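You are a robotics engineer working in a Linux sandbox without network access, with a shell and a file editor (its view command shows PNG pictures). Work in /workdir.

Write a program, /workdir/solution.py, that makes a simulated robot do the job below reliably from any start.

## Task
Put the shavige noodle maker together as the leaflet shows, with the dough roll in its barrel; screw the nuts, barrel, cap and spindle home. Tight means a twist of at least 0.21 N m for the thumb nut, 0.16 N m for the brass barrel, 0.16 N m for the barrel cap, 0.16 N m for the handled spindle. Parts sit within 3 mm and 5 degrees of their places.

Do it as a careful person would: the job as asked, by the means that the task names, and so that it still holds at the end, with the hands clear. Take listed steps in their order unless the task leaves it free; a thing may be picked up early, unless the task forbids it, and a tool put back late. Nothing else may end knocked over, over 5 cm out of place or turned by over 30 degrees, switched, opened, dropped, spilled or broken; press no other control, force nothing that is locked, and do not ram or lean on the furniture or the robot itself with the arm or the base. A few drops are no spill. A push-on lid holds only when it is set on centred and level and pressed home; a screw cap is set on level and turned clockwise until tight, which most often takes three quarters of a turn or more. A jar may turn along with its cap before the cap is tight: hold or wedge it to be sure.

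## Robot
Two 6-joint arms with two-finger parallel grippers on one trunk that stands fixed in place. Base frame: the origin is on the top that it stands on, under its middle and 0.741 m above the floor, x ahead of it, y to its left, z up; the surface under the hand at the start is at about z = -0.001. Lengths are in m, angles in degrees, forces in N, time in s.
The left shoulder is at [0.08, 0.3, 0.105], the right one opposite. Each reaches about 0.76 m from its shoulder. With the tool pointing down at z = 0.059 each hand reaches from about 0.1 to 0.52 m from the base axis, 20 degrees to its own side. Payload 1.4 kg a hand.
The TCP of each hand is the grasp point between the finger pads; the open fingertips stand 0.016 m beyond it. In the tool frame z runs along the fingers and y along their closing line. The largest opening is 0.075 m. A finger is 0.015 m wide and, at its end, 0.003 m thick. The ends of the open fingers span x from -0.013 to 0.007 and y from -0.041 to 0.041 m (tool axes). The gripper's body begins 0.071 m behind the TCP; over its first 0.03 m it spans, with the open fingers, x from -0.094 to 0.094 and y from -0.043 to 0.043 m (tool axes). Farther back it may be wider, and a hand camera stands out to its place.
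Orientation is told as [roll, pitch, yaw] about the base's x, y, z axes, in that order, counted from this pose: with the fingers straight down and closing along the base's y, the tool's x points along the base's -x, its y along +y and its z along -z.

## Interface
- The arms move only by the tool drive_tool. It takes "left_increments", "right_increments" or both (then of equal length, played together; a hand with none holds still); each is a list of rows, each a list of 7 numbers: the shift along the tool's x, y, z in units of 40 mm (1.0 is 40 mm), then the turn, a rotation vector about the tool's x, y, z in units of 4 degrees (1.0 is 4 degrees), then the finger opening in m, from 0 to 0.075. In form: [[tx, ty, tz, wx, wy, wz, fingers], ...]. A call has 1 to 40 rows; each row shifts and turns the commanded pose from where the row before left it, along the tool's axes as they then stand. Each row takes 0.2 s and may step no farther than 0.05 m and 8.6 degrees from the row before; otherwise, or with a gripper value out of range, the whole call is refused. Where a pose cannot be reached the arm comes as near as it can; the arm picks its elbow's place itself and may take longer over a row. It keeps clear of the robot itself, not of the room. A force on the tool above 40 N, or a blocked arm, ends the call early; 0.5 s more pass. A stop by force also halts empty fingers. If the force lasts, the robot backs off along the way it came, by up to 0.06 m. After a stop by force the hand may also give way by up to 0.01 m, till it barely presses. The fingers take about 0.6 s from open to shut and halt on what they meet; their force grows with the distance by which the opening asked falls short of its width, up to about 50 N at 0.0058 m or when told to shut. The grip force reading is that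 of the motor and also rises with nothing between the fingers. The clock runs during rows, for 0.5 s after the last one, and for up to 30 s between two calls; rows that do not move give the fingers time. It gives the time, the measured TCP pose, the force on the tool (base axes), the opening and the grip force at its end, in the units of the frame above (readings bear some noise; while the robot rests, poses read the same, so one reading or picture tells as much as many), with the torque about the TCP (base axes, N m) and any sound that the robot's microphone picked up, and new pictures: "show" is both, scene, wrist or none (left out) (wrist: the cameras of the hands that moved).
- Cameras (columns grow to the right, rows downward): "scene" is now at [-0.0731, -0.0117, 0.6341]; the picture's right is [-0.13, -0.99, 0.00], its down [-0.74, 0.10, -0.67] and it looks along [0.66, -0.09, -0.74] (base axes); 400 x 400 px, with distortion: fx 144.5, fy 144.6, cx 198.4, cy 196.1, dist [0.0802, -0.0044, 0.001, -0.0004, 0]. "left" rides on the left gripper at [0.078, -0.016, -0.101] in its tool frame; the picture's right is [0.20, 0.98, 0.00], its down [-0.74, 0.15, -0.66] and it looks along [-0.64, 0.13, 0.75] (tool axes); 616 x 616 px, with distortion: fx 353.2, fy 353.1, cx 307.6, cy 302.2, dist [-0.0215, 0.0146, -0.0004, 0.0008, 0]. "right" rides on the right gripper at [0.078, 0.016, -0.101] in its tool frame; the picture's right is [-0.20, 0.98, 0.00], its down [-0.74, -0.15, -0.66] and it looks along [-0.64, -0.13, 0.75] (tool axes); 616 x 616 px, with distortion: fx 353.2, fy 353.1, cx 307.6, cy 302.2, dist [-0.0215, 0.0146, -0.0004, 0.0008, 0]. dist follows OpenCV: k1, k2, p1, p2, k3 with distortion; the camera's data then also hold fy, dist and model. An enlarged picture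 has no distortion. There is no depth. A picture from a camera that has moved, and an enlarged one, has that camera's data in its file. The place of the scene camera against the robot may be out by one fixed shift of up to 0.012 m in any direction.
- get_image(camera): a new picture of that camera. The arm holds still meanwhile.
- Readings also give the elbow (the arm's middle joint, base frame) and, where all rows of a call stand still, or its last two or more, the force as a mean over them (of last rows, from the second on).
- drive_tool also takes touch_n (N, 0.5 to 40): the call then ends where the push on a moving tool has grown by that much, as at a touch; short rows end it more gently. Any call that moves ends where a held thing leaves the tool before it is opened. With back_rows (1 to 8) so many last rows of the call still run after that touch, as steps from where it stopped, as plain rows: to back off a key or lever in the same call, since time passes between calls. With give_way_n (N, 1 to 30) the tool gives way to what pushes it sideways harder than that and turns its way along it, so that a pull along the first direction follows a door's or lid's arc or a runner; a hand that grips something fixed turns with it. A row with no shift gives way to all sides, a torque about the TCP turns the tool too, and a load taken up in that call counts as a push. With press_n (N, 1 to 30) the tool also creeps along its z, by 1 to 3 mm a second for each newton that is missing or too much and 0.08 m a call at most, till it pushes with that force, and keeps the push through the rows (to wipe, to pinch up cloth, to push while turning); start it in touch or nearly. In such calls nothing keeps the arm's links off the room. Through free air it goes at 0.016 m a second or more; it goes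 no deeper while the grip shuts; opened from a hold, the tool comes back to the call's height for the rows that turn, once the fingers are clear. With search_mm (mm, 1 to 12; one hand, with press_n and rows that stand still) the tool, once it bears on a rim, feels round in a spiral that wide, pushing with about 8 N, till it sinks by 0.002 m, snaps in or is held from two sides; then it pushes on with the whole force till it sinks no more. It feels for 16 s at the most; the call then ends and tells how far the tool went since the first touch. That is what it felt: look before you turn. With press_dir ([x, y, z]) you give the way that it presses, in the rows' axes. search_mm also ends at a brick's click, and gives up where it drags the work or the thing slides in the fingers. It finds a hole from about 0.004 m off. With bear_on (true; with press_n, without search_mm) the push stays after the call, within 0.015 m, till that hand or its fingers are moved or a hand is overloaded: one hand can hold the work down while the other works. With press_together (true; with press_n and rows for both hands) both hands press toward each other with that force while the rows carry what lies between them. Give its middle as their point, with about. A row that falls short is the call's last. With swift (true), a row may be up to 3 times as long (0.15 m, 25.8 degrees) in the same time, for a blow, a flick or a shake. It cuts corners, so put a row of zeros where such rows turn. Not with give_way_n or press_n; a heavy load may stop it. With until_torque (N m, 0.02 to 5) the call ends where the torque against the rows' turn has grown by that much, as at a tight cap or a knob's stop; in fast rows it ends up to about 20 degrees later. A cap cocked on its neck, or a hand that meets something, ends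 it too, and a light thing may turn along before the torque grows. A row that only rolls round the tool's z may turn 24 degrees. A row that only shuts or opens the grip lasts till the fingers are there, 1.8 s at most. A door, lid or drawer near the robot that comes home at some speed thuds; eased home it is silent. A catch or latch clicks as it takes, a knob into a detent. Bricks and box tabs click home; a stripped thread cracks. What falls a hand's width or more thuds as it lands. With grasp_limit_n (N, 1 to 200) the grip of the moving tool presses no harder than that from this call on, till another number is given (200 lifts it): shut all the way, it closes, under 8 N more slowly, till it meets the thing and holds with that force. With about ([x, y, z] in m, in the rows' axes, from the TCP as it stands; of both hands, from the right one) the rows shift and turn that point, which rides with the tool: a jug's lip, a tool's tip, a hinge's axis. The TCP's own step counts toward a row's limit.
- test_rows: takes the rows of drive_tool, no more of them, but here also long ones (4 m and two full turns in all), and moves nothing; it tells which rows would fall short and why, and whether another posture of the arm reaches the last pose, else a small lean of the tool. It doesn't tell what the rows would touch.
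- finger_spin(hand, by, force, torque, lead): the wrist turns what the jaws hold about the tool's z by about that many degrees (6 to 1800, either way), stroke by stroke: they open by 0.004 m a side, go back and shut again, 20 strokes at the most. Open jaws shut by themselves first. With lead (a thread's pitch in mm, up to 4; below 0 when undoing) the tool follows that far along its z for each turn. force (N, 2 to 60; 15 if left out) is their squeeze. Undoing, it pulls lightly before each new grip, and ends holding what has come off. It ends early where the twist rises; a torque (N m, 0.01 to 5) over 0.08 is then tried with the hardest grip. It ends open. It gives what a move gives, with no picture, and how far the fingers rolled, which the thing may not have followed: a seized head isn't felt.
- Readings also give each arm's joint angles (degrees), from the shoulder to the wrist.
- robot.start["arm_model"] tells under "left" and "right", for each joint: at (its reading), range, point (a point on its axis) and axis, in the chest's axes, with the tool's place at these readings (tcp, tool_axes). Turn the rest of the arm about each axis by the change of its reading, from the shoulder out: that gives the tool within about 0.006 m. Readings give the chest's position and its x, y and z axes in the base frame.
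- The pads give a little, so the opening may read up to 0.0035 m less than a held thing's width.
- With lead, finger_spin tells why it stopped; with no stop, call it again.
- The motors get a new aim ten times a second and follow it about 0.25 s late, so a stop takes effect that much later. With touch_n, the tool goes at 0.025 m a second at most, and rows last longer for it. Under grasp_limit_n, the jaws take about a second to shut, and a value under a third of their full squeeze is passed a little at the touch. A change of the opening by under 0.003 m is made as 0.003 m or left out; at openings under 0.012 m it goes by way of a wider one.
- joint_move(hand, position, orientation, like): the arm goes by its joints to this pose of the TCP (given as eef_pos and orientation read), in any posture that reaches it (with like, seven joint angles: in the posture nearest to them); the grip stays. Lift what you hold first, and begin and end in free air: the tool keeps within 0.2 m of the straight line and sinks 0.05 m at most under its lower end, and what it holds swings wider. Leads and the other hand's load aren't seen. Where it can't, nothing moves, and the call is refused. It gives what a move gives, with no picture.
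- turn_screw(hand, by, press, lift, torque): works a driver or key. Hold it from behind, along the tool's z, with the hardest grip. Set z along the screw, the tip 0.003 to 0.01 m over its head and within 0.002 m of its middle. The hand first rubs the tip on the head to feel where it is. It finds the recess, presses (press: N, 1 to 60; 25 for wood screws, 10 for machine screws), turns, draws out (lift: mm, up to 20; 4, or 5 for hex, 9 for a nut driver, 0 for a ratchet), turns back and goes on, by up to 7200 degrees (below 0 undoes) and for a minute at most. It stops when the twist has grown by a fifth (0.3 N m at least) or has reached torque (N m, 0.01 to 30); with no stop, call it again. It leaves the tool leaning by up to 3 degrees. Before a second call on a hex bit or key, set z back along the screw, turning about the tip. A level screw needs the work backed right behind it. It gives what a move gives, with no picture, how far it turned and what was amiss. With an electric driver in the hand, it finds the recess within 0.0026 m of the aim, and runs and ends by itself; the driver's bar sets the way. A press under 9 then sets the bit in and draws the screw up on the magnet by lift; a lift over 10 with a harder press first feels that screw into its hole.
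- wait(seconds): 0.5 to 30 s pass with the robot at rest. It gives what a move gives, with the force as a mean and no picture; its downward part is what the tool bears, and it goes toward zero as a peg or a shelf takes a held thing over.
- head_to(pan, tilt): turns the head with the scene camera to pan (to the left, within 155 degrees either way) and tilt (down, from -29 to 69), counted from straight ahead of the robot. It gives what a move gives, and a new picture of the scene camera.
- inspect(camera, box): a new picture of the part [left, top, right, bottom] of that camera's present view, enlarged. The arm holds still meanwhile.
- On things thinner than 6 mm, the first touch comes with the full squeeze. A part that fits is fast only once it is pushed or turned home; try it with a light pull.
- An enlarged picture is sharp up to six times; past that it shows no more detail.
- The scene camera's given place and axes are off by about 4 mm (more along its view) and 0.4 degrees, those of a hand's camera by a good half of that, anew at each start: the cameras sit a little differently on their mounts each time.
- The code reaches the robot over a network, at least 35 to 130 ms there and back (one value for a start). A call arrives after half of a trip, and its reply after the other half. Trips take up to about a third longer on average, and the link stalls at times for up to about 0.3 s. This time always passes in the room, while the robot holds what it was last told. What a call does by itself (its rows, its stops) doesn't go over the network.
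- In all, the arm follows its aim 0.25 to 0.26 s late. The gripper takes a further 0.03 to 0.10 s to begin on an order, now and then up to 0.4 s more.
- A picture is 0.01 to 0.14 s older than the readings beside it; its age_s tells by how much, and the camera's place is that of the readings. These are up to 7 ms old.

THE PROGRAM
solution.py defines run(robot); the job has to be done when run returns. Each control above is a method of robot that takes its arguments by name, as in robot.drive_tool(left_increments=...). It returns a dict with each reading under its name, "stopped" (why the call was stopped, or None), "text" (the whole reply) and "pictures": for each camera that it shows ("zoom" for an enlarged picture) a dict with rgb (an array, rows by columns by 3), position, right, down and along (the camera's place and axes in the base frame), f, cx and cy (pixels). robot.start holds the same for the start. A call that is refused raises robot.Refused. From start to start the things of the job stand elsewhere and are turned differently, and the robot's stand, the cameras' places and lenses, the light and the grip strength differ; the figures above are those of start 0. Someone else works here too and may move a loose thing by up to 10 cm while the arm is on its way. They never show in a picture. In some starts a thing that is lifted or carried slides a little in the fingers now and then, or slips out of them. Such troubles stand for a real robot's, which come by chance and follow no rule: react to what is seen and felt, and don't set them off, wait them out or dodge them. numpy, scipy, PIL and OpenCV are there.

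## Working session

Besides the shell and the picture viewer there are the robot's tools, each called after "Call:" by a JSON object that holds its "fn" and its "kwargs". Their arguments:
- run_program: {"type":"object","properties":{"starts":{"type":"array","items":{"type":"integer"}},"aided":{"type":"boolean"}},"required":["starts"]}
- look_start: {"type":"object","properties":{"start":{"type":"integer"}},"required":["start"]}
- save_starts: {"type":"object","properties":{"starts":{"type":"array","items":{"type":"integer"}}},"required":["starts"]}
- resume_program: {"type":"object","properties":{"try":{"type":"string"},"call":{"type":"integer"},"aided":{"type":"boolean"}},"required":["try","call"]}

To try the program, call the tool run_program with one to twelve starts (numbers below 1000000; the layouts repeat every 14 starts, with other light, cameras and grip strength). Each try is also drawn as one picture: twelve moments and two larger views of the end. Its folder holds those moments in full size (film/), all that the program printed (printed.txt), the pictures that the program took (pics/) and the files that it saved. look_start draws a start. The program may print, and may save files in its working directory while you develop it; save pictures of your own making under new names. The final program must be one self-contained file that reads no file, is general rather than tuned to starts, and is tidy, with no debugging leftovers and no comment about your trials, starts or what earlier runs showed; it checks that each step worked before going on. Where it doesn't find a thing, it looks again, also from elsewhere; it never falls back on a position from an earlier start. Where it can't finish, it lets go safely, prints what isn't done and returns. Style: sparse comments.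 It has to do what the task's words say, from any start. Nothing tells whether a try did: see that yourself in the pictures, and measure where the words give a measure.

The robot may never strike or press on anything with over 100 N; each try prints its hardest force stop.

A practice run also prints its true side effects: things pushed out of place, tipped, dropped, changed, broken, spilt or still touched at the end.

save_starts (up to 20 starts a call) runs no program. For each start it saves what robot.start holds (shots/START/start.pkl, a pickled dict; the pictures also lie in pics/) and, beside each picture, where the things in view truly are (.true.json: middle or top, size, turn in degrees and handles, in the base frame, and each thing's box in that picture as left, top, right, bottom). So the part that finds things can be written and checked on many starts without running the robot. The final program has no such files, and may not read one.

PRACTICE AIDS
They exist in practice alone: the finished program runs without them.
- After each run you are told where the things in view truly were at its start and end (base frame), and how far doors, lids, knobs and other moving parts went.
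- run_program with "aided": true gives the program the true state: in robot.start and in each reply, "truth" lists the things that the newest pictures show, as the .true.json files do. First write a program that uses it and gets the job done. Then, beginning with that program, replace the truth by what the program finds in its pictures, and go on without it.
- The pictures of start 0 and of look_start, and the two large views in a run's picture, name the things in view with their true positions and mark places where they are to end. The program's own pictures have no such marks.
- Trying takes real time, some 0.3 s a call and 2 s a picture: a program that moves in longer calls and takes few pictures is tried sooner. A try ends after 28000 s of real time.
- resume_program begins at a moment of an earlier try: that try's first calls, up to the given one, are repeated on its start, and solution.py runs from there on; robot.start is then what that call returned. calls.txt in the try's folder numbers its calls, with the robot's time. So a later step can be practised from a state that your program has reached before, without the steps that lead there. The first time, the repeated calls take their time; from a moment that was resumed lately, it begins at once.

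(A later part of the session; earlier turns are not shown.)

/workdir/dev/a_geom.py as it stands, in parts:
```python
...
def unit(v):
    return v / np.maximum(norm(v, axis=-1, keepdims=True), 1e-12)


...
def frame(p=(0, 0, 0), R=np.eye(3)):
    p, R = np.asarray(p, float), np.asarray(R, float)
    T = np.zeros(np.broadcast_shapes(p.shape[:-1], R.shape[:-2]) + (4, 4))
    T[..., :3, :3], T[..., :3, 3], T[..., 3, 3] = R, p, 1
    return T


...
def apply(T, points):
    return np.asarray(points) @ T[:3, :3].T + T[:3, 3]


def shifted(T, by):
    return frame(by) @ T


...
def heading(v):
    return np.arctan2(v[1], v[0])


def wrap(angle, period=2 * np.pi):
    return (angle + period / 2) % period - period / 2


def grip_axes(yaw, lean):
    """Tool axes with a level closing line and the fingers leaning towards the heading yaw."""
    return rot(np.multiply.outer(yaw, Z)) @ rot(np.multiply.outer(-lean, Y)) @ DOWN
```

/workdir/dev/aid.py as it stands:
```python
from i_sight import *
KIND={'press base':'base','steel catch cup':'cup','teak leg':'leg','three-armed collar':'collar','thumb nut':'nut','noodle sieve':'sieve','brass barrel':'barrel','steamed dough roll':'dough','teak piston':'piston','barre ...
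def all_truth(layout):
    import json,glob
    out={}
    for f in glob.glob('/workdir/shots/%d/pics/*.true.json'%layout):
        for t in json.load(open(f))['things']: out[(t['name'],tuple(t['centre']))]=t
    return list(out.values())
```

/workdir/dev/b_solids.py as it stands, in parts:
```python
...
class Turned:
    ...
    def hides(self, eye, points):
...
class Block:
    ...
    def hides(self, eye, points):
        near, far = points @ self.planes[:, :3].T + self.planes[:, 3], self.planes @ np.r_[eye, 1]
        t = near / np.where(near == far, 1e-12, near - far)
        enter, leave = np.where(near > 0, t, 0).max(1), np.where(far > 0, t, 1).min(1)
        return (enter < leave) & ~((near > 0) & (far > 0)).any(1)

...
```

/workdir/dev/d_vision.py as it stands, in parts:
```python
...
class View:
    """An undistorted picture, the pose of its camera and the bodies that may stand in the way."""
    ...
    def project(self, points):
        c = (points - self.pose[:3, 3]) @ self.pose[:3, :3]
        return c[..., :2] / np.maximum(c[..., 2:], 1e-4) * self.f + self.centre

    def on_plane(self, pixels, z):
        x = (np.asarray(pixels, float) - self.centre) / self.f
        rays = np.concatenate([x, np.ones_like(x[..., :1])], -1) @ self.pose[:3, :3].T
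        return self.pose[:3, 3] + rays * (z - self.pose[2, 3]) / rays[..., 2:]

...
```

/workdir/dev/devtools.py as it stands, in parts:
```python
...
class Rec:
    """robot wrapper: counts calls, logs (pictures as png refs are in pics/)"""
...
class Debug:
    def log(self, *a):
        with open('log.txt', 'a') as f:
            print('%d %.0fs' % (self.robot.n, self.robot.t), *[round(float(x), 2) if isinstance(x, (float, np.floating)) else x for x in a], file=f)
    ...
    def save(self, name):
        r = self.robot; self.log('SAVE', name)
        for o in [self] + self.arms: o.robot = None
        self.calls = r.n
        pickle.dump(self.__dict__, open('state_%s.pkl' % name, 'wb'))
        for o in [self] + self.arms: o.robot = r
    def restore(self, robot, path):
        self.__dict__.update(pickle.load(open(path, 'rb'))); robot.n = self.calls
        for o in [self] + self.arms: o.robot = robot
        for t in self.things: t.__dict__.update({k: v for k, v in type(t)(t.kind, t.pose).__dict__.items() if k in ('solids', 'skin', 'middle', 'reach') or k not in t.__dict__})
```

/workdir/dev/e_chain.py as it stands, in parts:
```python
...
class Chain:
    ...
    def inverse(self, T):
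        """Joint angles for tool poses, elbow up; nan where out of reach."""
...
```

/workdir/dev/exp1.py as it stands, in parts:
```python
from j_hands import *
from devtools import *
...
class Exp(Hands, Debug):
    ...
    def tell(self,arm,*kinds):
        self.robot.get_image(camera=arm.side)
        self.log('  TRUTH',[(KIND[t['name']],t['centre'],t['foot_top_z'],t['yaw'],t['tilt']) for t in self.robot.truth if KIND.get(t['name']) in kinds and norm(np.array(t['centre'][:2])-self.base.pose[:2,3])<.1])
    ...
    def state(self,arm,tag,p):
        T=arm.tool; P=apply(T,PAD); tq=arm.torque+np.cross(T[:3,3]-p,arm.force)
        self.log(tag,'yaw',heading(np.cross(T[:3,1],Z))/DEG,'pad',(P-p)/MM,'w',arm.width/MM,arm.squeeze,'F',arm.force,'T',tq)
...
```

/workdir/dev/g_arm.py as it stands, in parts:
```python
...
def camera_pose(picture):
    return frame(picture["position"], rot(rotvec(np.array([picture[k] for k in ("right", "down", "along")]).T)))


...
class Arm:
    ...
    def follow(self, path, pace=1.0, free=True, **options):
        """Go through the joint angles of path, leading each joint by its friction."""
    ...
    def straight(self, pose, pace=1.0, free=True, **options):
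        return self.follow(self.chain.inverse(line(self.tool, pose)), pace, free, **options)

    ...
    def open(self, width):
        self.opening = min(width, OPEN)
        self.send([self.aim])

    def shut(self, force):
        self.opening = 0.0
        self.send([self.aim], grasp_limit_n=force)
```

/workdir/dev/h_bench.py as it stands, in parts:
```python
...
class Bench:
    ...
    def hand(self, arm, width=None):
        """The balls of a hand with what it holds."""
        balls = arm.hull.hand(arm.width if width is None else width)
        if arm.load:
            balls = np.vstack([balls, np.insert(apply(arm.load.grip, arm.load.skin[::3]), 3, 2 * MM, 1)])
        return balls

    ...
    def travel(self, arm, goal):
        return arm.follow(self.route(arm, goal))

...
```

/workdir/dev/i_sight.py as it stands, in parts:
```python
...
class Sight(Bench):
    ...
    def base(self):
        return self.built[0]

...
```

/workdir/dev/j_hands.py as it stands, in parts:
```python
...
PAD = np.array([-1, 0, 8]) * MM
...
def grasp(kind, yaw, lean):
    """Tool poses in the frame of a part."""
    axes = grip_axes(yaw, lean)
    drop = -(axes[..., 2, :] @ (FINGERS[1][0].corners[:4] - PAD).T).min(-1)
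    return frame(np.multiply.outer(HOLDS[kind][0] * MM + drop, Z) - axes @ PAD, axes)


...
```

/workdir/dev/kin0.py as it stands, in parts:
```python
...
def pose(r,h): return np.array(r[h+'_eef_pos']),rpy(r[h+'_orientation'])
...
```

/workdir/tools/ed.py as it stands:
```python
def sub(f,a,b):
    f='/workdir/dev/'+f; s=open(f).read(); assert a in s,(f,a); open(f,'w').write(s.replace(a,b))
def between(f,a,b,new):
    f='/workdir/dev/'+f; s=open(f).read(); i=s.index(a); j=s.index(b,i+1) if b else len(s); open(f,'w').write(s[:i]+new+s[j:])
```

Call:
{"fn": "resume_program", "kwargs": {"try": "023_start10", "call": 460, "aided": true}}

```text
start 10: the program ran to its end; ended at 731 s after 74 calls; force stops 0; side effects: sp spindle is still touched; picture: runs/026_start10/film.png
truly, at the start (base frame, m): steel catch cup middle [0.058, -0.578, 0.013], turned -86.0 degrees; teak leg middle [0.243, -0.066, 0.028], turned 138.0 degrees; teak leg middle [0.42, -0.02, 0.028], turned -164.0 degrees; teak leg middle [0.222, -0.191, 0.028], turned 34.0 degrees; three-armed collar middle [0.424, -0.134, 0.008], turned -13.0 degrees; noodle sieve middle [0.211, -0.526, 0.004], turned 36.0 degrees; steamed dough roll middle [0.446, -0.312, 0.016], turned -173.0 degrees; teak piston middle [0.16, -0.649, 0.011], turned -163.0 degrees; thumb nut middle [0.251, -0.015, 0.006], turned 111.0 degrees; thumb nut middle [0.168, -0.1, 0.006], turned -85.0 degrees; thumb nut middle [0.155, -0.446, 0.006], turned -122.0 degrees; brass barrel middle [0.321, -0.475, 0.036], turned 100.0 degrees; barrel cap middle [0.291, -0.581, 0.019], turned 82.0 degrees; handled spindle middle [0.405, -0.646, 0.037], turned -2.0 degrees; chilli powder cup middle [0.411, 0.215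, 0.018], turned 88.0 degrees; round spice tin middle [0.341, 0.372, 0.031], turned -92.0 degrees
truly, at the end (base frame, m): steel catch cup middle [0.321, -0.337, 0.025], turned 4.0 degrees; teak leg middle [0.298, -0.275, 0.04], turned 146.0 degrees; teak leg middle [0.28, -0.387, 0.04], turned -29.0 degrees; three-armed collar middle [0.338, -0.34, 0.08], turned -100.0 degrees; thumb nut middle [0.299, -0.275, 0.086], turned -29.0 degrees; thumb nut middle [0.168, -0.1, 0.006], turned -85.0 degrees; brass barrel middle [0.322, -0.337, 0.116], turned 124.0 degrees; barrel cap middle [0.322, -0.337, 0.162], turned 115.0 degrees; handled spindle middle [0.322, -0.337, 0.203], turned -79.0 degrees; press base middle [0.322, -0.337, 0.046], turned -99.0 degrees; blue saucer middle [0.443, -0.501, 0.0], turned 88.0 degrees; leaflet middle [0.629, -0.294, 0.131], turned -89.0 degrees; spindle holder middle [0.439, -0.654, 0.016], turned 80.0 degrees
```

```bash
cd /workdir && sed -n '/enter/,$p' runs/026_start10/log.txt | cut -c1-170; grep -i "heard\|crack" runs/026_start10/calls.log | cut -c1-200
```

```text
492 690s enter [-1.14 -0.73 17.    1.1   2.07  0.01] [-1.7  1.4  1.6] [-0.18 -0.18  0.04]
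493 692s lower 14 [ 1.62 -1.88 17.11  0.13 -0.95  0.  ] [ 3.1 -1.7  3.3] [0.14 0.41 0.01]
494 692s   TRUTH [('spindle', [0.322, -0.337, 0.216], [0.178, 0.255], -10.0, 0)]
495 694s turn yaw -44.4 pad [-1.18 -1.34 66.91] w 18.9 36.6 F [-4.7 -2.9 -6.8] T [ 0.27 -0.54  0.17]
496 694s   TRUTH [('spindle', [0.322, -0.337, 0.216], [0.177, 0.254], -44.0, 0)]
502 701s   TRUTH [('spindle', [0.322, -0.337, 0.216], [0.177, 0.254], -44.0, 0)]
503 704s crank None -175.11 6.85 37.9 244.58 177.0 [-0.3  0.6 -0.7] -0.02
504 704s   TRUTH [('spindle', [0.322, -0.337, 0.214], [0.176, 0.253], 172.0, 0), ('base', [0.322, -0.337, 0.046], [-0.002, 0.093], -99.0, 0)]
505 706s crank None 4.89 5.89 35.0 233.64 174.0 [-3.   2.1 -3.8] 0.09
506 706s   TRUTH [('spindle', [0.322, -0.337, 0.212], [0.174, 0.251], -5.0, 0), ('base', [0.322, -0.337, 0.046], [-0.002, 0.093], -99.0, 0)]
507 709s crank None -175.11 11.29 33.95 240.87 171.0 [ 1.9 -3.3  4.8] 0.13
508 709s   TRUTH [('spindle', [0.322, -0.337, 0.21], [0.172, 0.249], 174.0, 0), ('base', [0.322, -0.337, 0.046], [-0.002, 0.093], -99.0, 0)]
509 712s crank None 4.89 5.73 35.34 227.65 168.0 [-2.2  2.8 -0.5] 0.11
510 712s   TRUTH [('spindle', [0.322, -0.337, 0.208], [0.17, 0.247], -5.0, 0), ('base', [0.322, -0.337, 0.046], [-0.002, 0.093], -99.0, 0)]
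511 714s crank None -175.11 5.66 36.04 233.75 165.0 [ 2.2 -3.1  2.2] 0.12
512 714s   TRUTH [('spindle', [0.322, -0.337, 0.206], [0.168, 0.245], 169.0, 0), ('base', [0.322, -0.337, 0.046], [-0.002, 0.093], -99.0, 0)]
513 717s crank None 64.89 7.48 35.41 223.61 163.0 [-2.9  1.5 -2.4] 0.11
514 717s   TRUTH [('spindle', [0.322, -0.337, 0.205], [0.166, 0.243], 44.0, 0), ('base', [0.322, -0.337, 0.046], [-0.002, 0.093], -99.0, 0)]
514 717s SAVE near
515 718s crank None 52.89 4.87 37.67 223.15 162.8 [-5.6  1.5 -5.1] 0.21
516 718s   TRUTH [('spindle', [0.322, -0.337, 0.205], [0.166, 0.243], 32.0, 0), ('base', [0.322, -0.337, 0.046], [-0.002, 0.093], -99.0, 0)]
517 720s crank None 40.89 5.47 37.7 223.09 162.6 [-3.5  1.6 -2.8] 0.14
518 720s   TRUTH [('spindle', [0.322, -0.337, 0.205], [0.166, 0.243], 23.0, 0), ('base', [0.322, -0.337, 0.046], [-0.002, 0.093], -99.0, 0)]
519 721s crank None 28.89 4.59 37.76 222.87 162.4 [-3.3  2.3 -2.5] 0.14
520 721s   TRUTH [('spindle', [0.322, -0.337, 0.204], [0.166, 0.243], 12.0, 0), ('base', [0.322, -0.337, 0.046], [-0.002, 0.093], -99.0, 0)]
521 722s crank None 16.89 3.47 37.94 222.55 162.2 [-3.6  0.9 -2.5] 0.08
522 722s   TRUTH [('spindle', [0.322, -0.337, 0.204], [0.166, 0.243], 2.0, 0), ('base', [0.322, -0.337, 0.046], [-0.002, 0.093], -99.0, 0)]
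523 724s crank None 4.89 7.99 37.73 222.5 162.0 [-3.2  3.1 -2. ] 0.14
524 724s   TRUTH [('spindle', [0.322, -0.337, 0.204], [0.166, 0.243], -5.0, 0), ('base', [0.322, -0.337, 0.046], [-0.002, 0.093], -99.0, 0)]
525 725s crank None -7.11 10.63 37.91 222.93 161.8 [-2.5  2.3 -2.1] 0.09
526 725s   TRUTH [('spindle', [0.322, -0.337, 0.204], [0.166, 0.243], -21.0, 0), ('base', [0.322, -0.337, 0.046], [-0.002, 0.093], -99.0, 0)]
527 727s crank None -19.11 7.86 40.12 224.74 161.6 [ 0.1  2.  -1.2] 0.08
528 727s   TRUTH [('spindle', [0.322, -0.337, 0.204], [0.165, 0.242], -40.0, 0), ('base', [0.322, -0.337, 0.046], [-0.002, 0.093], -99.0, 0)]
529 728s crank None -31.11 8.32 39.37 226.25 161.4 [4.4 1.1 4.5] 0.11
530 728s   TRUTH [('spindle', [0.322, -0.337, 0.204], [0.165, 0.242], -54.0, 0), ('base', [0.322, -0.337, 0.046], [-0.002, 0.093], -99.0, 0)]
531 730s crank None -43.11 6.7 40.23 226.79 161.2 [ 1.6  2.6 -0.3] 0.12
532 730s   TRUTH [('spindle', [0.322, -0.337, 0.204], [0.165, 0.242], -68.0, 0), ('base', [0.322, -0.337, 0.046], [-0.002, 0.093], -99.0, 0)]
533 731s crank None -55.11 7.06 42.67 227.17 161.0 [3.2 1.1 2.6] 0.13
534 731s   TRUTH [('spindle', [0.322, -0.337, 0.203], [0.165, 0.242], -79.0, 0), ('base', [0.322, -0.337, 0.046], [-0.002, 0.093], -99.0, 0)]
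534 731s SAVE end
```

```bash
cd /workdir && cat > solution.py <<'EOF'
import sys; sys.path.insert(0,'/workdir/dev')
from exp1 import *
def run(robot):
    e=Exp.__new__(Exp); e.restore(Rec(robot),'../026_start10/state_end.pkl'); arm=e.arms[1]; th=arm.load
    p=e.base.pose[:3,3]; z=.167; a=-55*DEG
    try:
        R=grip_axes(-10*DEG,35*DEG)
        def at(a,h): return frame(p+Z*h+.04*np.array([np.cos(a),np.sin(a),0])-R@PAD,R)
        def crank(by,**k):
            nonlocal a,z
            s=np.linspace(0,1,int(by/10)+2)[1:]*by
            st=arm.follow(arm.chain.inverse(np.array([at(a-t*DEG,z+.062-t/360*.004) for t in s])),free=False,**k); a-=by*DEG; z-=by/360*.004
            P=apply(arm.tool,PAD)-p
            e.log('crank',st,wrap(a)/DEG,wrap(heading(P)-a)/DEG,norm(P[:2])/MM,P[2]/MM,z/MM,arm.force,np.cross(P,arm.force)[2]); e.tell(arm,'spindle','base')
            return wrap(heading(P)-a)/DEG
        crank(240,pace=.4)
        for k in range(9):
            if crank(12,pace=.2)>30: break
        e.save('cranked')
        arm.straight(shifted(at(a+45*DEG,z+.062),Z*0),.3); arm.straight(shifted(arm.tool,Z*.035)); e.tell(arm,'spindle')
        yaw=wrap([t['yaw'] for t in e.robot.truth if t['name']=='handled spindle'][0]*DEG,np.pi)
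        T=frame(p+Z*z)@grasp('spindle',yaw,35*DEG); arm.opening=.04; arm.straight(shifted(T,Z*.035)); arm.straight(T,.4); arm.shut(50)
        for k in range(7):
            arm.follow([arm.chain.inverse(frame(p+Z*z)@grasp('spindle',yaw-(k+1)*4*DEG,35*DEG))],free=False); e.state(arm,'step',p+Z*z); e.tell(arm,'spindle')
    finally: e.save('end')
EOF
```

```text
(no output)
```

Call:
{"fn": "resume_program", "kwargs": {"try": "026_start10", "call": 534, "aided": true}}

```text
start 10: the program ran to its end; ended at 761 s after 36 calls; force stops 0; side effects: sp spindle is still touched; picture: runs/027_start10/film.png
truly, at the start (base frame, m): steel catch cup middle [0.058, -0.578, 0.013], turned -86.0 degrees; teak leg middle [0.243, -0.066, 0.028], turned 138.0 degrees; teak leg middle [0.42, -0.02, 0.028], turned -164.0 degrees; teak leg middle [0.222, -0.191, 0.028], turned 34.0 degrees; three-armed collar middle [0.424, -0.134, 0.008], turned -13.0 degrees; noodle sieve middle [0.211, -0.526, 0.004], turned 36.0 degrees; steamed dough roll middle [0.446, -0.312, 0.016], turned -173.0 degrees; teak piston middle [0.16, -0.649, 0.011], turned -163.0 degrees; thumb nut middle [0.251, -0.015, 0.006], turned 111.0 degrees; thumb nut middle [0.168, -0.1, 0.006], turned -85.0 degrees; thumb nut middle [0.155, -0.446, 0.006], turned -122.0 degrees; brass barrel middle [0.321, -0.475, 0.036], turned 100.0 degrees; barrel cap middle [0.291, -0.581, 0.019], turned 82.0 degrees; handled spindle middle [0.405, -0.646, 0.037], turned -2.0 degrees; chilli powder cup middle [0.411, 0.215, 0.018], turned 88.0 degrees; round spice tin middle [0.341, 0.372, 0.031], turned -92.0 degrees
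truly, at the end (base frame, m): steel catch cup middle [0.321, -0.337, 0.025], turned 4.0 degrees; teak leg middle [0.298, -0.275, 0.04], turned 146.0 degrees; teak leg middle [0.279, -0.387, 0.04], turned -29.0 degrees; three-armed collar middle [0.338, -0.34, 0.08], turned -100.0 degrees; thumb nut middle [0.299, -0.275, 0.086], turned -29.0 degrees; thumb nut middle [0.168, -0.1, 0.006], turned -85.0 degrees; brass barrel middle [0.322, -0.337, 0.116], turned 124.0 degrees; barrel cap middle [0.322, -0.337, 0.162], turned 114.0 degrees; handled spindle middle [0.322, -0.337, 0.2], turned -11.0 degrees; press base middle [0.322, -0.337, 0.046], turned -99.0 degrees; blue saucer middle [0.443, -0.501, 0.0], turned 88.0 degrees; leaflet middle [0.629, -0.294, 0.131], turned -89.0 degrees; spindle holder middle [0.439, -0.654, 0.016], turned 80.0 degrees; masoor dal cup middle [0.327, 0.058, 0.018], turned 88.0 degrees
```

```bash
cd /workdir && cat runs/027_start10/log.txt | cut -c1-170; grep -i "heard\|crack" runs/027_start10/calls.log | cut -c1-200
```

```text
535 735s crank None 65.0 5.93 36.79 224.39 164.33 [-2.4  2.5 -1.6] 0.11
536 735s   TRUTH [('spindle', [0.322, -0.337, 0.201], [0.162, 0.239], 46.0, 0), ('base', [0.322, -0.337, 0.046], [-0.002, 0.093], -99.0, 0)]
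537 736s crank None 53.0 8.44 36.95 223.69 164.2 [-3.8  2.2 -4.3] 0.16
538 736s   TRUTH [('spindle', [0.322, -0.337, 0.201], [0.162, 0.239], 36.0, 0), ('base', [0.322, -0.337, 0.046], [-0.002, 0.093], -99.0, 0)]
539 738s crank None 41.0 6.67 37.26 223.83 164.07 [-3.3  0.9 -3.4] 0.11
540 738s   TRUTH [('spindle', [0.322, -0.337, 0.201], [0.162, 0.239], 25.0, 0), ('base', [0.322, -0.337, 0.046], [-0.002, 0.093], -99.0, 0)]
541 739s crank None 29.0 8.19 36.98 223.49 163.93 [-3.3  1.6 -1. ] 0.12
542 739s   TRUTH [('spindle', [0.322, -0.337, 0.2], [0.162, 0.239], 16.0, 0), ('base', [0.322, -0.337, 0.046], [-0.002, 0.093], -99.0, 0)]
543 741s crank None 17.0 14.52 36.3 223.48 163.8 [-6.6  4.2 -4.1] 0.26
544 741s   TRUTH [('spindle', [0.322, -0.337, 0.2], [0.162, 0.239], 12.0, 0), ('base', [0.322, -0.337, 0.046], [-0.002, 0.093], -99.0, 0)]
545 742s crank None 5.0 19.82 36.13 223.81 163.67 [-3.8  3.4 -1.3] 0.17
546 742s   TRUTH [('spindle', [0.322, -0.337, 0.2], [0.162, 0.239], 7.0, 0), ('base', [0.322, -0.337, 0.046], [-0.002, 0.093], -99.0, 0)]
547 744s crank None -7.0 27.59 35.66 223.62 163.53 [-4.8  6.5 -2.8] 0.28
548 744s   TRUTH [('spindle', [0.322, -0.337, 0.2], [0.162, 0.239], 4.0, 0), ('base', [0.322, -0.337, 0.046], [-0.002, 0.093], -99.0, 0)]
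549 746s crank None -19.0 34.54 34.92 223.94 163.4 [-2.6  6.9 -1.5] 0.26
550 746s   TRUTH [('spindle', [0.322, -0.337, 0.2], [0.162, 0.239], 0.0, 0), ('base', [0.322, -0.337, 0.046], [-0.002, 0.093], -99.0, 0)]
550 746s SAVE cranked
553 749s   TRUTH [('spindle', [0.322, -0.337, 0.2], [0.162, 0.239], 0.0, 0)]
557 753s step yaw -3.2 pad [ 0.38 -1.21 69.41] w 18.9 53.4 F [ 2.7 -4.7  6.1] T [0.56 0.42 0.4 ]
558 753s   TRUTH [('spindle', [0.322, -0.337, 0.2], [0.162, 0.239], -2.0, 0)]
559 755s step yaw -6.93 pad [ 0.27 -1.75 69.27] w 18.9 52.9 F [-0.1 -2.8  0.2] T [0.28 0.03 0.45]
560 755s   TRUTH [('spindle', [0.322, -0.337, 0.2], [0.162, 0.239], -5.0, 0)]
561 756s step yaw -10.9 pad [ 0.33 -1.82 69.09] w 18.9 52.9 F [-1.3 -2.4 -0.8] T [ 0.27 -0.18  0.36]
562 756s   TRUTH [('spindle', [0.322, -0.337, 0.2], [0.162, 0.239], -9.0, 0)]
563 757s step yaw -15.19 pad [ 0.67 -1.88 69.07] w 18.6 52.9 F [-1.3 -3.8 -0.8] T [ 0.3  -0.18  0.38]
564 757s   TRUTH [('spindle', [0.322, -0.337, 0.2], [0.162, 0.239], -11.0, 0)]
565 758s step yaw -19.63 pad [ 1.47 -2.05 69.29] w 18.6 52.7 F [-2.2 -3.4 -0.1] T [ 0.51 -0.31  0.27]
566 758s   TRUTH [('spindle', [0.322, -0.337, 0.2], [0.162, 0.239], -10.0, 0)]
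567 760s step yaw -22.62 pad [ 1.11 -2.01 69.44] w 18.6 52.9 F [-2.5 -5.8  0.5] T [ 0.87 -0.33  0.6 ]
568 760s   TRUTH [('spindle', [0.322, -0.337, 0.2], [0.162, 0.239], -11.0, 0)]
569 761s step yaw -24.85 pad [ 0.96 -1.91 69.42] w 18.9 53.2 F [-2.4 -5.3  0.8] T [ 0.77 -0.31  0.87]
570 761s   TRUTH [('spindle', [0.322, -0.337, 0.2], [0.162, 0.239], -11.0, 0)]
570 761s SAVE end
```

```bash
cd /workdir
cat > dev/j_survey.py <<'EOF'
from i_sight import *


class Survey(Sight):
    """Finding the parts, and mapping whatever else stands on the table."""

    CELL = 0.01
    CORNER = np.array([-0.03, -1.0])
    SHAPE = (80, 200)

    def cells(self):
        grid = np.stack(np.meshgrid(*map(np.arange, self.SHAPE), indexing="ij"), -1)
        return np.insert(self.CORNER + (grid + 0.5) * self.CELL, 2, self.table, -1)

    def park(self, arm, outward=95):
        turn = outward * DEG * np.sign(arm.chain.points[0, 1])
        place = arm.chain.points[0] * (1, 1, 0) + rot(Z * turn) @ (0.3, 0, 0.29)
        self.travel(arm, arm.chain.inverse(frame(place, grip_axes(turn, 40 * DEG))))

    def overview(self):
        """The table as seen straight down from the scene camera, pieced together while the arms stand aside."""
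        eye = (self.scene_fix @ camera_pose(self.lens))[:3, 3]
        size = tuple(int(n * self.CELL / MM) for n in self.SHAPE)
        pose = frame(eye, np.array([Y, X, -Z]).T)
        plan = View(np.zeros((8, 8, 3), np.uint8), (eye[2] - self.table) / MM, (eye[:2] - self.CORNER)[::-1] / MM, pose)
        rgb, filled = np.zeros(size + (3,), np.uint8), np.zeros(size, bool)
        cells = self.cells().reshape(-1, 3)
        pixels = self.raw_pixels(None, cells)
        reach = np.min([norm(cells - arm.chain.points[0], axis=1) for arm in self.arms], 0)
        wanted = (reach < 0.76) & (abs(pixels / len(self.lens["rgb"]) - 0.5).max(1) < 0.49)
        tiles = pixels // (len(self.lens["rgb"]) / 6.4) @ [1, 8]
        for inward in (None, *self.arms):
            for arm in sorted(self.arms, key=lambda a: a is inward):
                self.park(arm, -55 if arm is inward else 95)
            clear = ~self.shade(plan, size)
            todo = wanted & (clear & ~filled)[5::10, 5::10].ravel()
            for tile in np.unique(tiles[todo]):
                if (todo & (tiles == tile)).sum() > 8:
                    view = self.look(None, cells[todo & (tiles == tile)])
                    square = np.float32([(0, 0), (1, 0), (1, 1), (0, 1)]) * 20 + len(view.rgb) / 2
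                    warp = cv2.getPerspectiveTransform(square, np.float32(plan.project(view.on_plane(square, self.table))))
                    inside = cv2.warpPerspective(np.full(view.rgb.shape[:2], 255, np.uint8), warp, size[::-1]) == 255
                    new = inside & clear & ~filled
                    rgb[new], filled[new] = cv2.warpPerspective(view.rgb, warp, size[::-1])[new], True
        return View(rgb, plan.f, plan.centre, pose, valid=ndimage.binary_erosion(filled, iterations=3))

    def shade(self, view, size):
        """The pixels that the robot itself hides."""
        mask, eye = np.zeros(size, np.uint8), view.pose[:3, 3]
        balls = [b for arm in self.arms for b in arm.hull.balls(arm.q, arm.hull.hand(arm.width)[::-3])]
        for ball in np.vstack(balls + [POLE[:2]]):
            rim = ball[:3] + (ball[3] + 0.018) * unit(np.array(box(*[(-1, 0, 1)] * 3), float))
            if rim[:, 2].max() < eye[2] - 0.05:
                cv2.fillConvexPoly(mask, cv2.convexHull(np.int32(view.project(rim))), 1)
        return mask > 0
EOF
git mv 2>/dev/null; mv dev/j_hands.py dev/old_hands.py; sed -i 's/from j_hands/from old_hands/' dev/exp1.py
cat > /tmp/e.py <<'EOF'
import sys; sys.path.insert(0,'/workdir/tools')
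from ed import *
between('h_bench.py','    def look(','        half = max','''    def raw_pixels(self, arm, points):
        lens = arm.lens if arm else self.lens
        c = apply(inv(arm.tool @ arm.mount if arm else self.scene_fix @ camera_pose(lens)), points)
        x = np.clip(c[:, :2] / np.maximum(c[:, 2:], 0.01), -2, 2)
        r2 = (x ** 2).sum(1, keepdims=True)
        return x * (1 + lens["dist"][0] * r2 + lens["dist"][1] * r2 ** 2) * lens["f"] + [lens["cx"], lens["cy"]]

    def look(self, arm, points):
        """An enlarged view of the points, by the camera of that arm or, for None, the scene camera."""
        size = len((arm.lens if arm else self.lens)["rgb"])
        u = np.clip(self.raw_pixels(arm, points), 0, size)
''')
EOF
python3 /tmp/e.py; cat > solution.py <<'EOF'
import sys; sys.path.insert(0,'/workdir/dev')
from j_survey import *
from devtools import *
class E(Survey,Debug): pass
def run(robot):
    t=time.time(); e=E(Rec(robot))
    for a in e.arms: e.park(a,0)
    v=e.overview(); cv2.imwrite('over.png',v.rgb[...,::-1]); pickle.dump((v.f,v.centre,v.pose,np.packbits(v.valid)),open('over.pkl','wb')); e.save('over')
    import resource
    e.log(time.time()-t,time.process_time(),resource.getrusage(0).ru_maxrss/1e3)
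EOF
```

```text
(no output)
```

Call:
{"fn": "run_program", "kwargs": {"starts": [0,10], "aided": true}}

```text
start 0: the program ran to its end; ended at 33 s after 37 calls; force stops 0; side effects: none; picture: runs/028_start0/film.png
truly, at the start (base frame, m): steel catch cup middle [0.34, -0.192, 0.014], turned 87.0 degrees; teak leg middle [0.177, 0.008, 0.029], turned 170.0 degrees; teak leg middle [0.254, 0.278, 0.029], turned -34.0 degrees; teak leg middle [0.476, 0.079, 0.029], turned -93.0 degrees; three-armed collar middle [0.462, 0.184, 0.009], turned 80.0 degrees; noodle sieve middle [0.323, -0.452, 0.005], turned -163.0 degrees; steamed dough roll middle [0.482, -0.155, 0.019], turned 80.0 degrees; teak piston middle [0.398, -0.321, 0.011], turned 92.0 degrees; thumb nut middle [0.19, 0.081, 0.007], turned 49.0 degrees; thumb nut middle [0.323, 0.135, 0.007], turned 34.0 degrees; thumb nut middle [0.204, -0.104, 0.007], turned -110.0 degrees; brass barrel middle [0.5, -0.427, 0.026], turned -151.0 degrees; barrel cap middle [0.149, -0.191, 0.019], turned -68.0 degrees; handled spindle middle [0.192, -0.314, 0.009], turned -76.0 degrees; masoor dal cup middle [0.345, 0.345, 0.019], turned 87.0 degrees; window cup lid middle [0.425, 0.341, 0.009], turned 87.0 degrees
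truly, at the end (base frame, m): steel catch cup middle [0.34, -0.192, 0.014], turned 87.0 degrees; teak leg middle [0.177, 0.008, 0.029], turned 170.0 degrees; teak leg middle [0.254, 0.278, 0.029], turned -34.0 degrees; teak leg middle [0.476, 0.079, 0.029], turned -93.0 degrees; three-armed collar middle [0.462, 0.184, 0.009], turned 80.0 degrees; noodle sieve middle [0.323, -0.452, 0.005], turned -163.0 degrees; teak piston middle [0.398, -0.321, 0.011], turned 92.0 degrees; thumb nut middle [0.19, 0.081, 0.007], turned 49.0 degrees; thumb nut middle [0.323, 0.135, 0.007], turned 34.0 degrees; thumb nut middle [0.204, -0.104, 0.007], turned -110.0 degrees; brass barrel middle [0.5, -0.427, 0.026], turned -151.0 degrees; barrel cap middle [0.149, -0.191, 0.019], turned -68.0 degrees; handled spindle middle [0.192, -0.314, 0.009], turned -76.0 degrees; press base middle [0.329, -0.049, 0.046], turned -93.0 degrees; mustard seed cup middle [0.273, 0.509, 0.019], turned 87.0 degrees; blue saucer middle [0.452, -0.196, 0.001], turned 90.0 degrees

start 10: the program ran to its end; ended at 33 s after 32 calls; force stops 0; side effects: none; picture: runs/028_start10/film.png
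truly, at the start (base frame, m): steel catch cup middle [0.058, -0.578, 0.013], turned -86.0 degrees; teak leg middle [0.243, -0.066, 0.028], turned 138.0 degrees; teak leg middle [0.42, -0.02, 0.028], turned -164.0 degrees; teak leg middle [0.222, -0.191, 0.028], turned 34.0 degrees; three-armed collar middle [0.424, -0.134, 0.008], turned -13.0 degrees; noodle sieve middle [0.211, -0.526, 0.004], turned 36.0 degrees; steamed dough roll middle [0.446, -0.312, 0.016], turned -173.0 degrees; teak piston middle [0.16, -0.649, 0.011], turned -163.0 degrees; thumb nut middle [0.251, -0.015, 0.006], turned 111.0 degrees; thumb nut middle [0.168, -0.1, 0.006], turned -85.0 degrees; thumb nut middle [0.155, -0.446, 0.006], turned -122.0 degrees; brass barrel middle [0.321, -0.475, 0.036], turned 100.0 degrees; barrel cap middle [0.291, -0.581, 0.019], turned 82.0 degrees; handled spindle middle [0.405, -0.646, 0.037], turned -2.0 degrees; chilli powder cup middle [0.411, 0.215, 0.018], turned 88.0 degrees; round spice tin middle [0.341, 0.372, 0.031], turned -92.0 degrees
truly, at the end (base frame, m): steel catch cup middle [0.058, -0.578, 0.013], turned -86.0 degrees; teak leg middle [0.243, -0.066, 0.028], turned 138.0 degrees; teak leg middle [0.42, -0.02, 0.028], turned -164.0 degrees; teak leg middle [0.222, -0.191, 0.028], turned 34.0 degrees; three-armed collar middle [0.424, -0.134, 0.008], turned -13.0 degrees; steamed dough roll middle [0.446, -0.312, 0.016], turned -173.0 degrees; thumb nut middle [0.251, -0.015, 0.006], turned 111.0 degrees; thumb nut middle [0.168, -0.1, 0.006], turned -85.0 degrees; brass barrel middle [0.321, -0.475, 0.036], turned 100.0 degrees; barrel cap middle [0.291, -0.581, 0.019], turned 82.0 degrees; urad dal cup middle [0.247, 0.06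, 0.018], turned 88.0 degrees; masoor dal cup middle [0.327, 0.058, 0.018], turned 88.0 degrees; cumin cup middle [0.249, 0.14, 0.018], turned 88.0 degrees; window cup lid middle [0.407, 0.055, 0.008], turned 88.0 degrees; turmeric cup middle [0.329, 0.138, 0.018], turned 88.0 degrees; window cup lid middle [0.409, 0.135, 0.008], turned 88.0 degrees
```

```bash
cd /workdir && cat runs/028_*/log.txt; python3 -c "
import cv2,numpy as np
cv2.imwrite('v/a.png',np.vstack([cv2.resize(cv2.imread('runs/028_start%d/over.png'%k)[::-1,::-1],None,fx=.75,fy=.75,interpolation=cv2.INTER_AREA) for k in (0,10)]))"
```

```text
37 33s SAVE over
37 33s 28.35 1.67 209.24
32 32s SAVE over
32 32s 27.16 1.53 202.95
```

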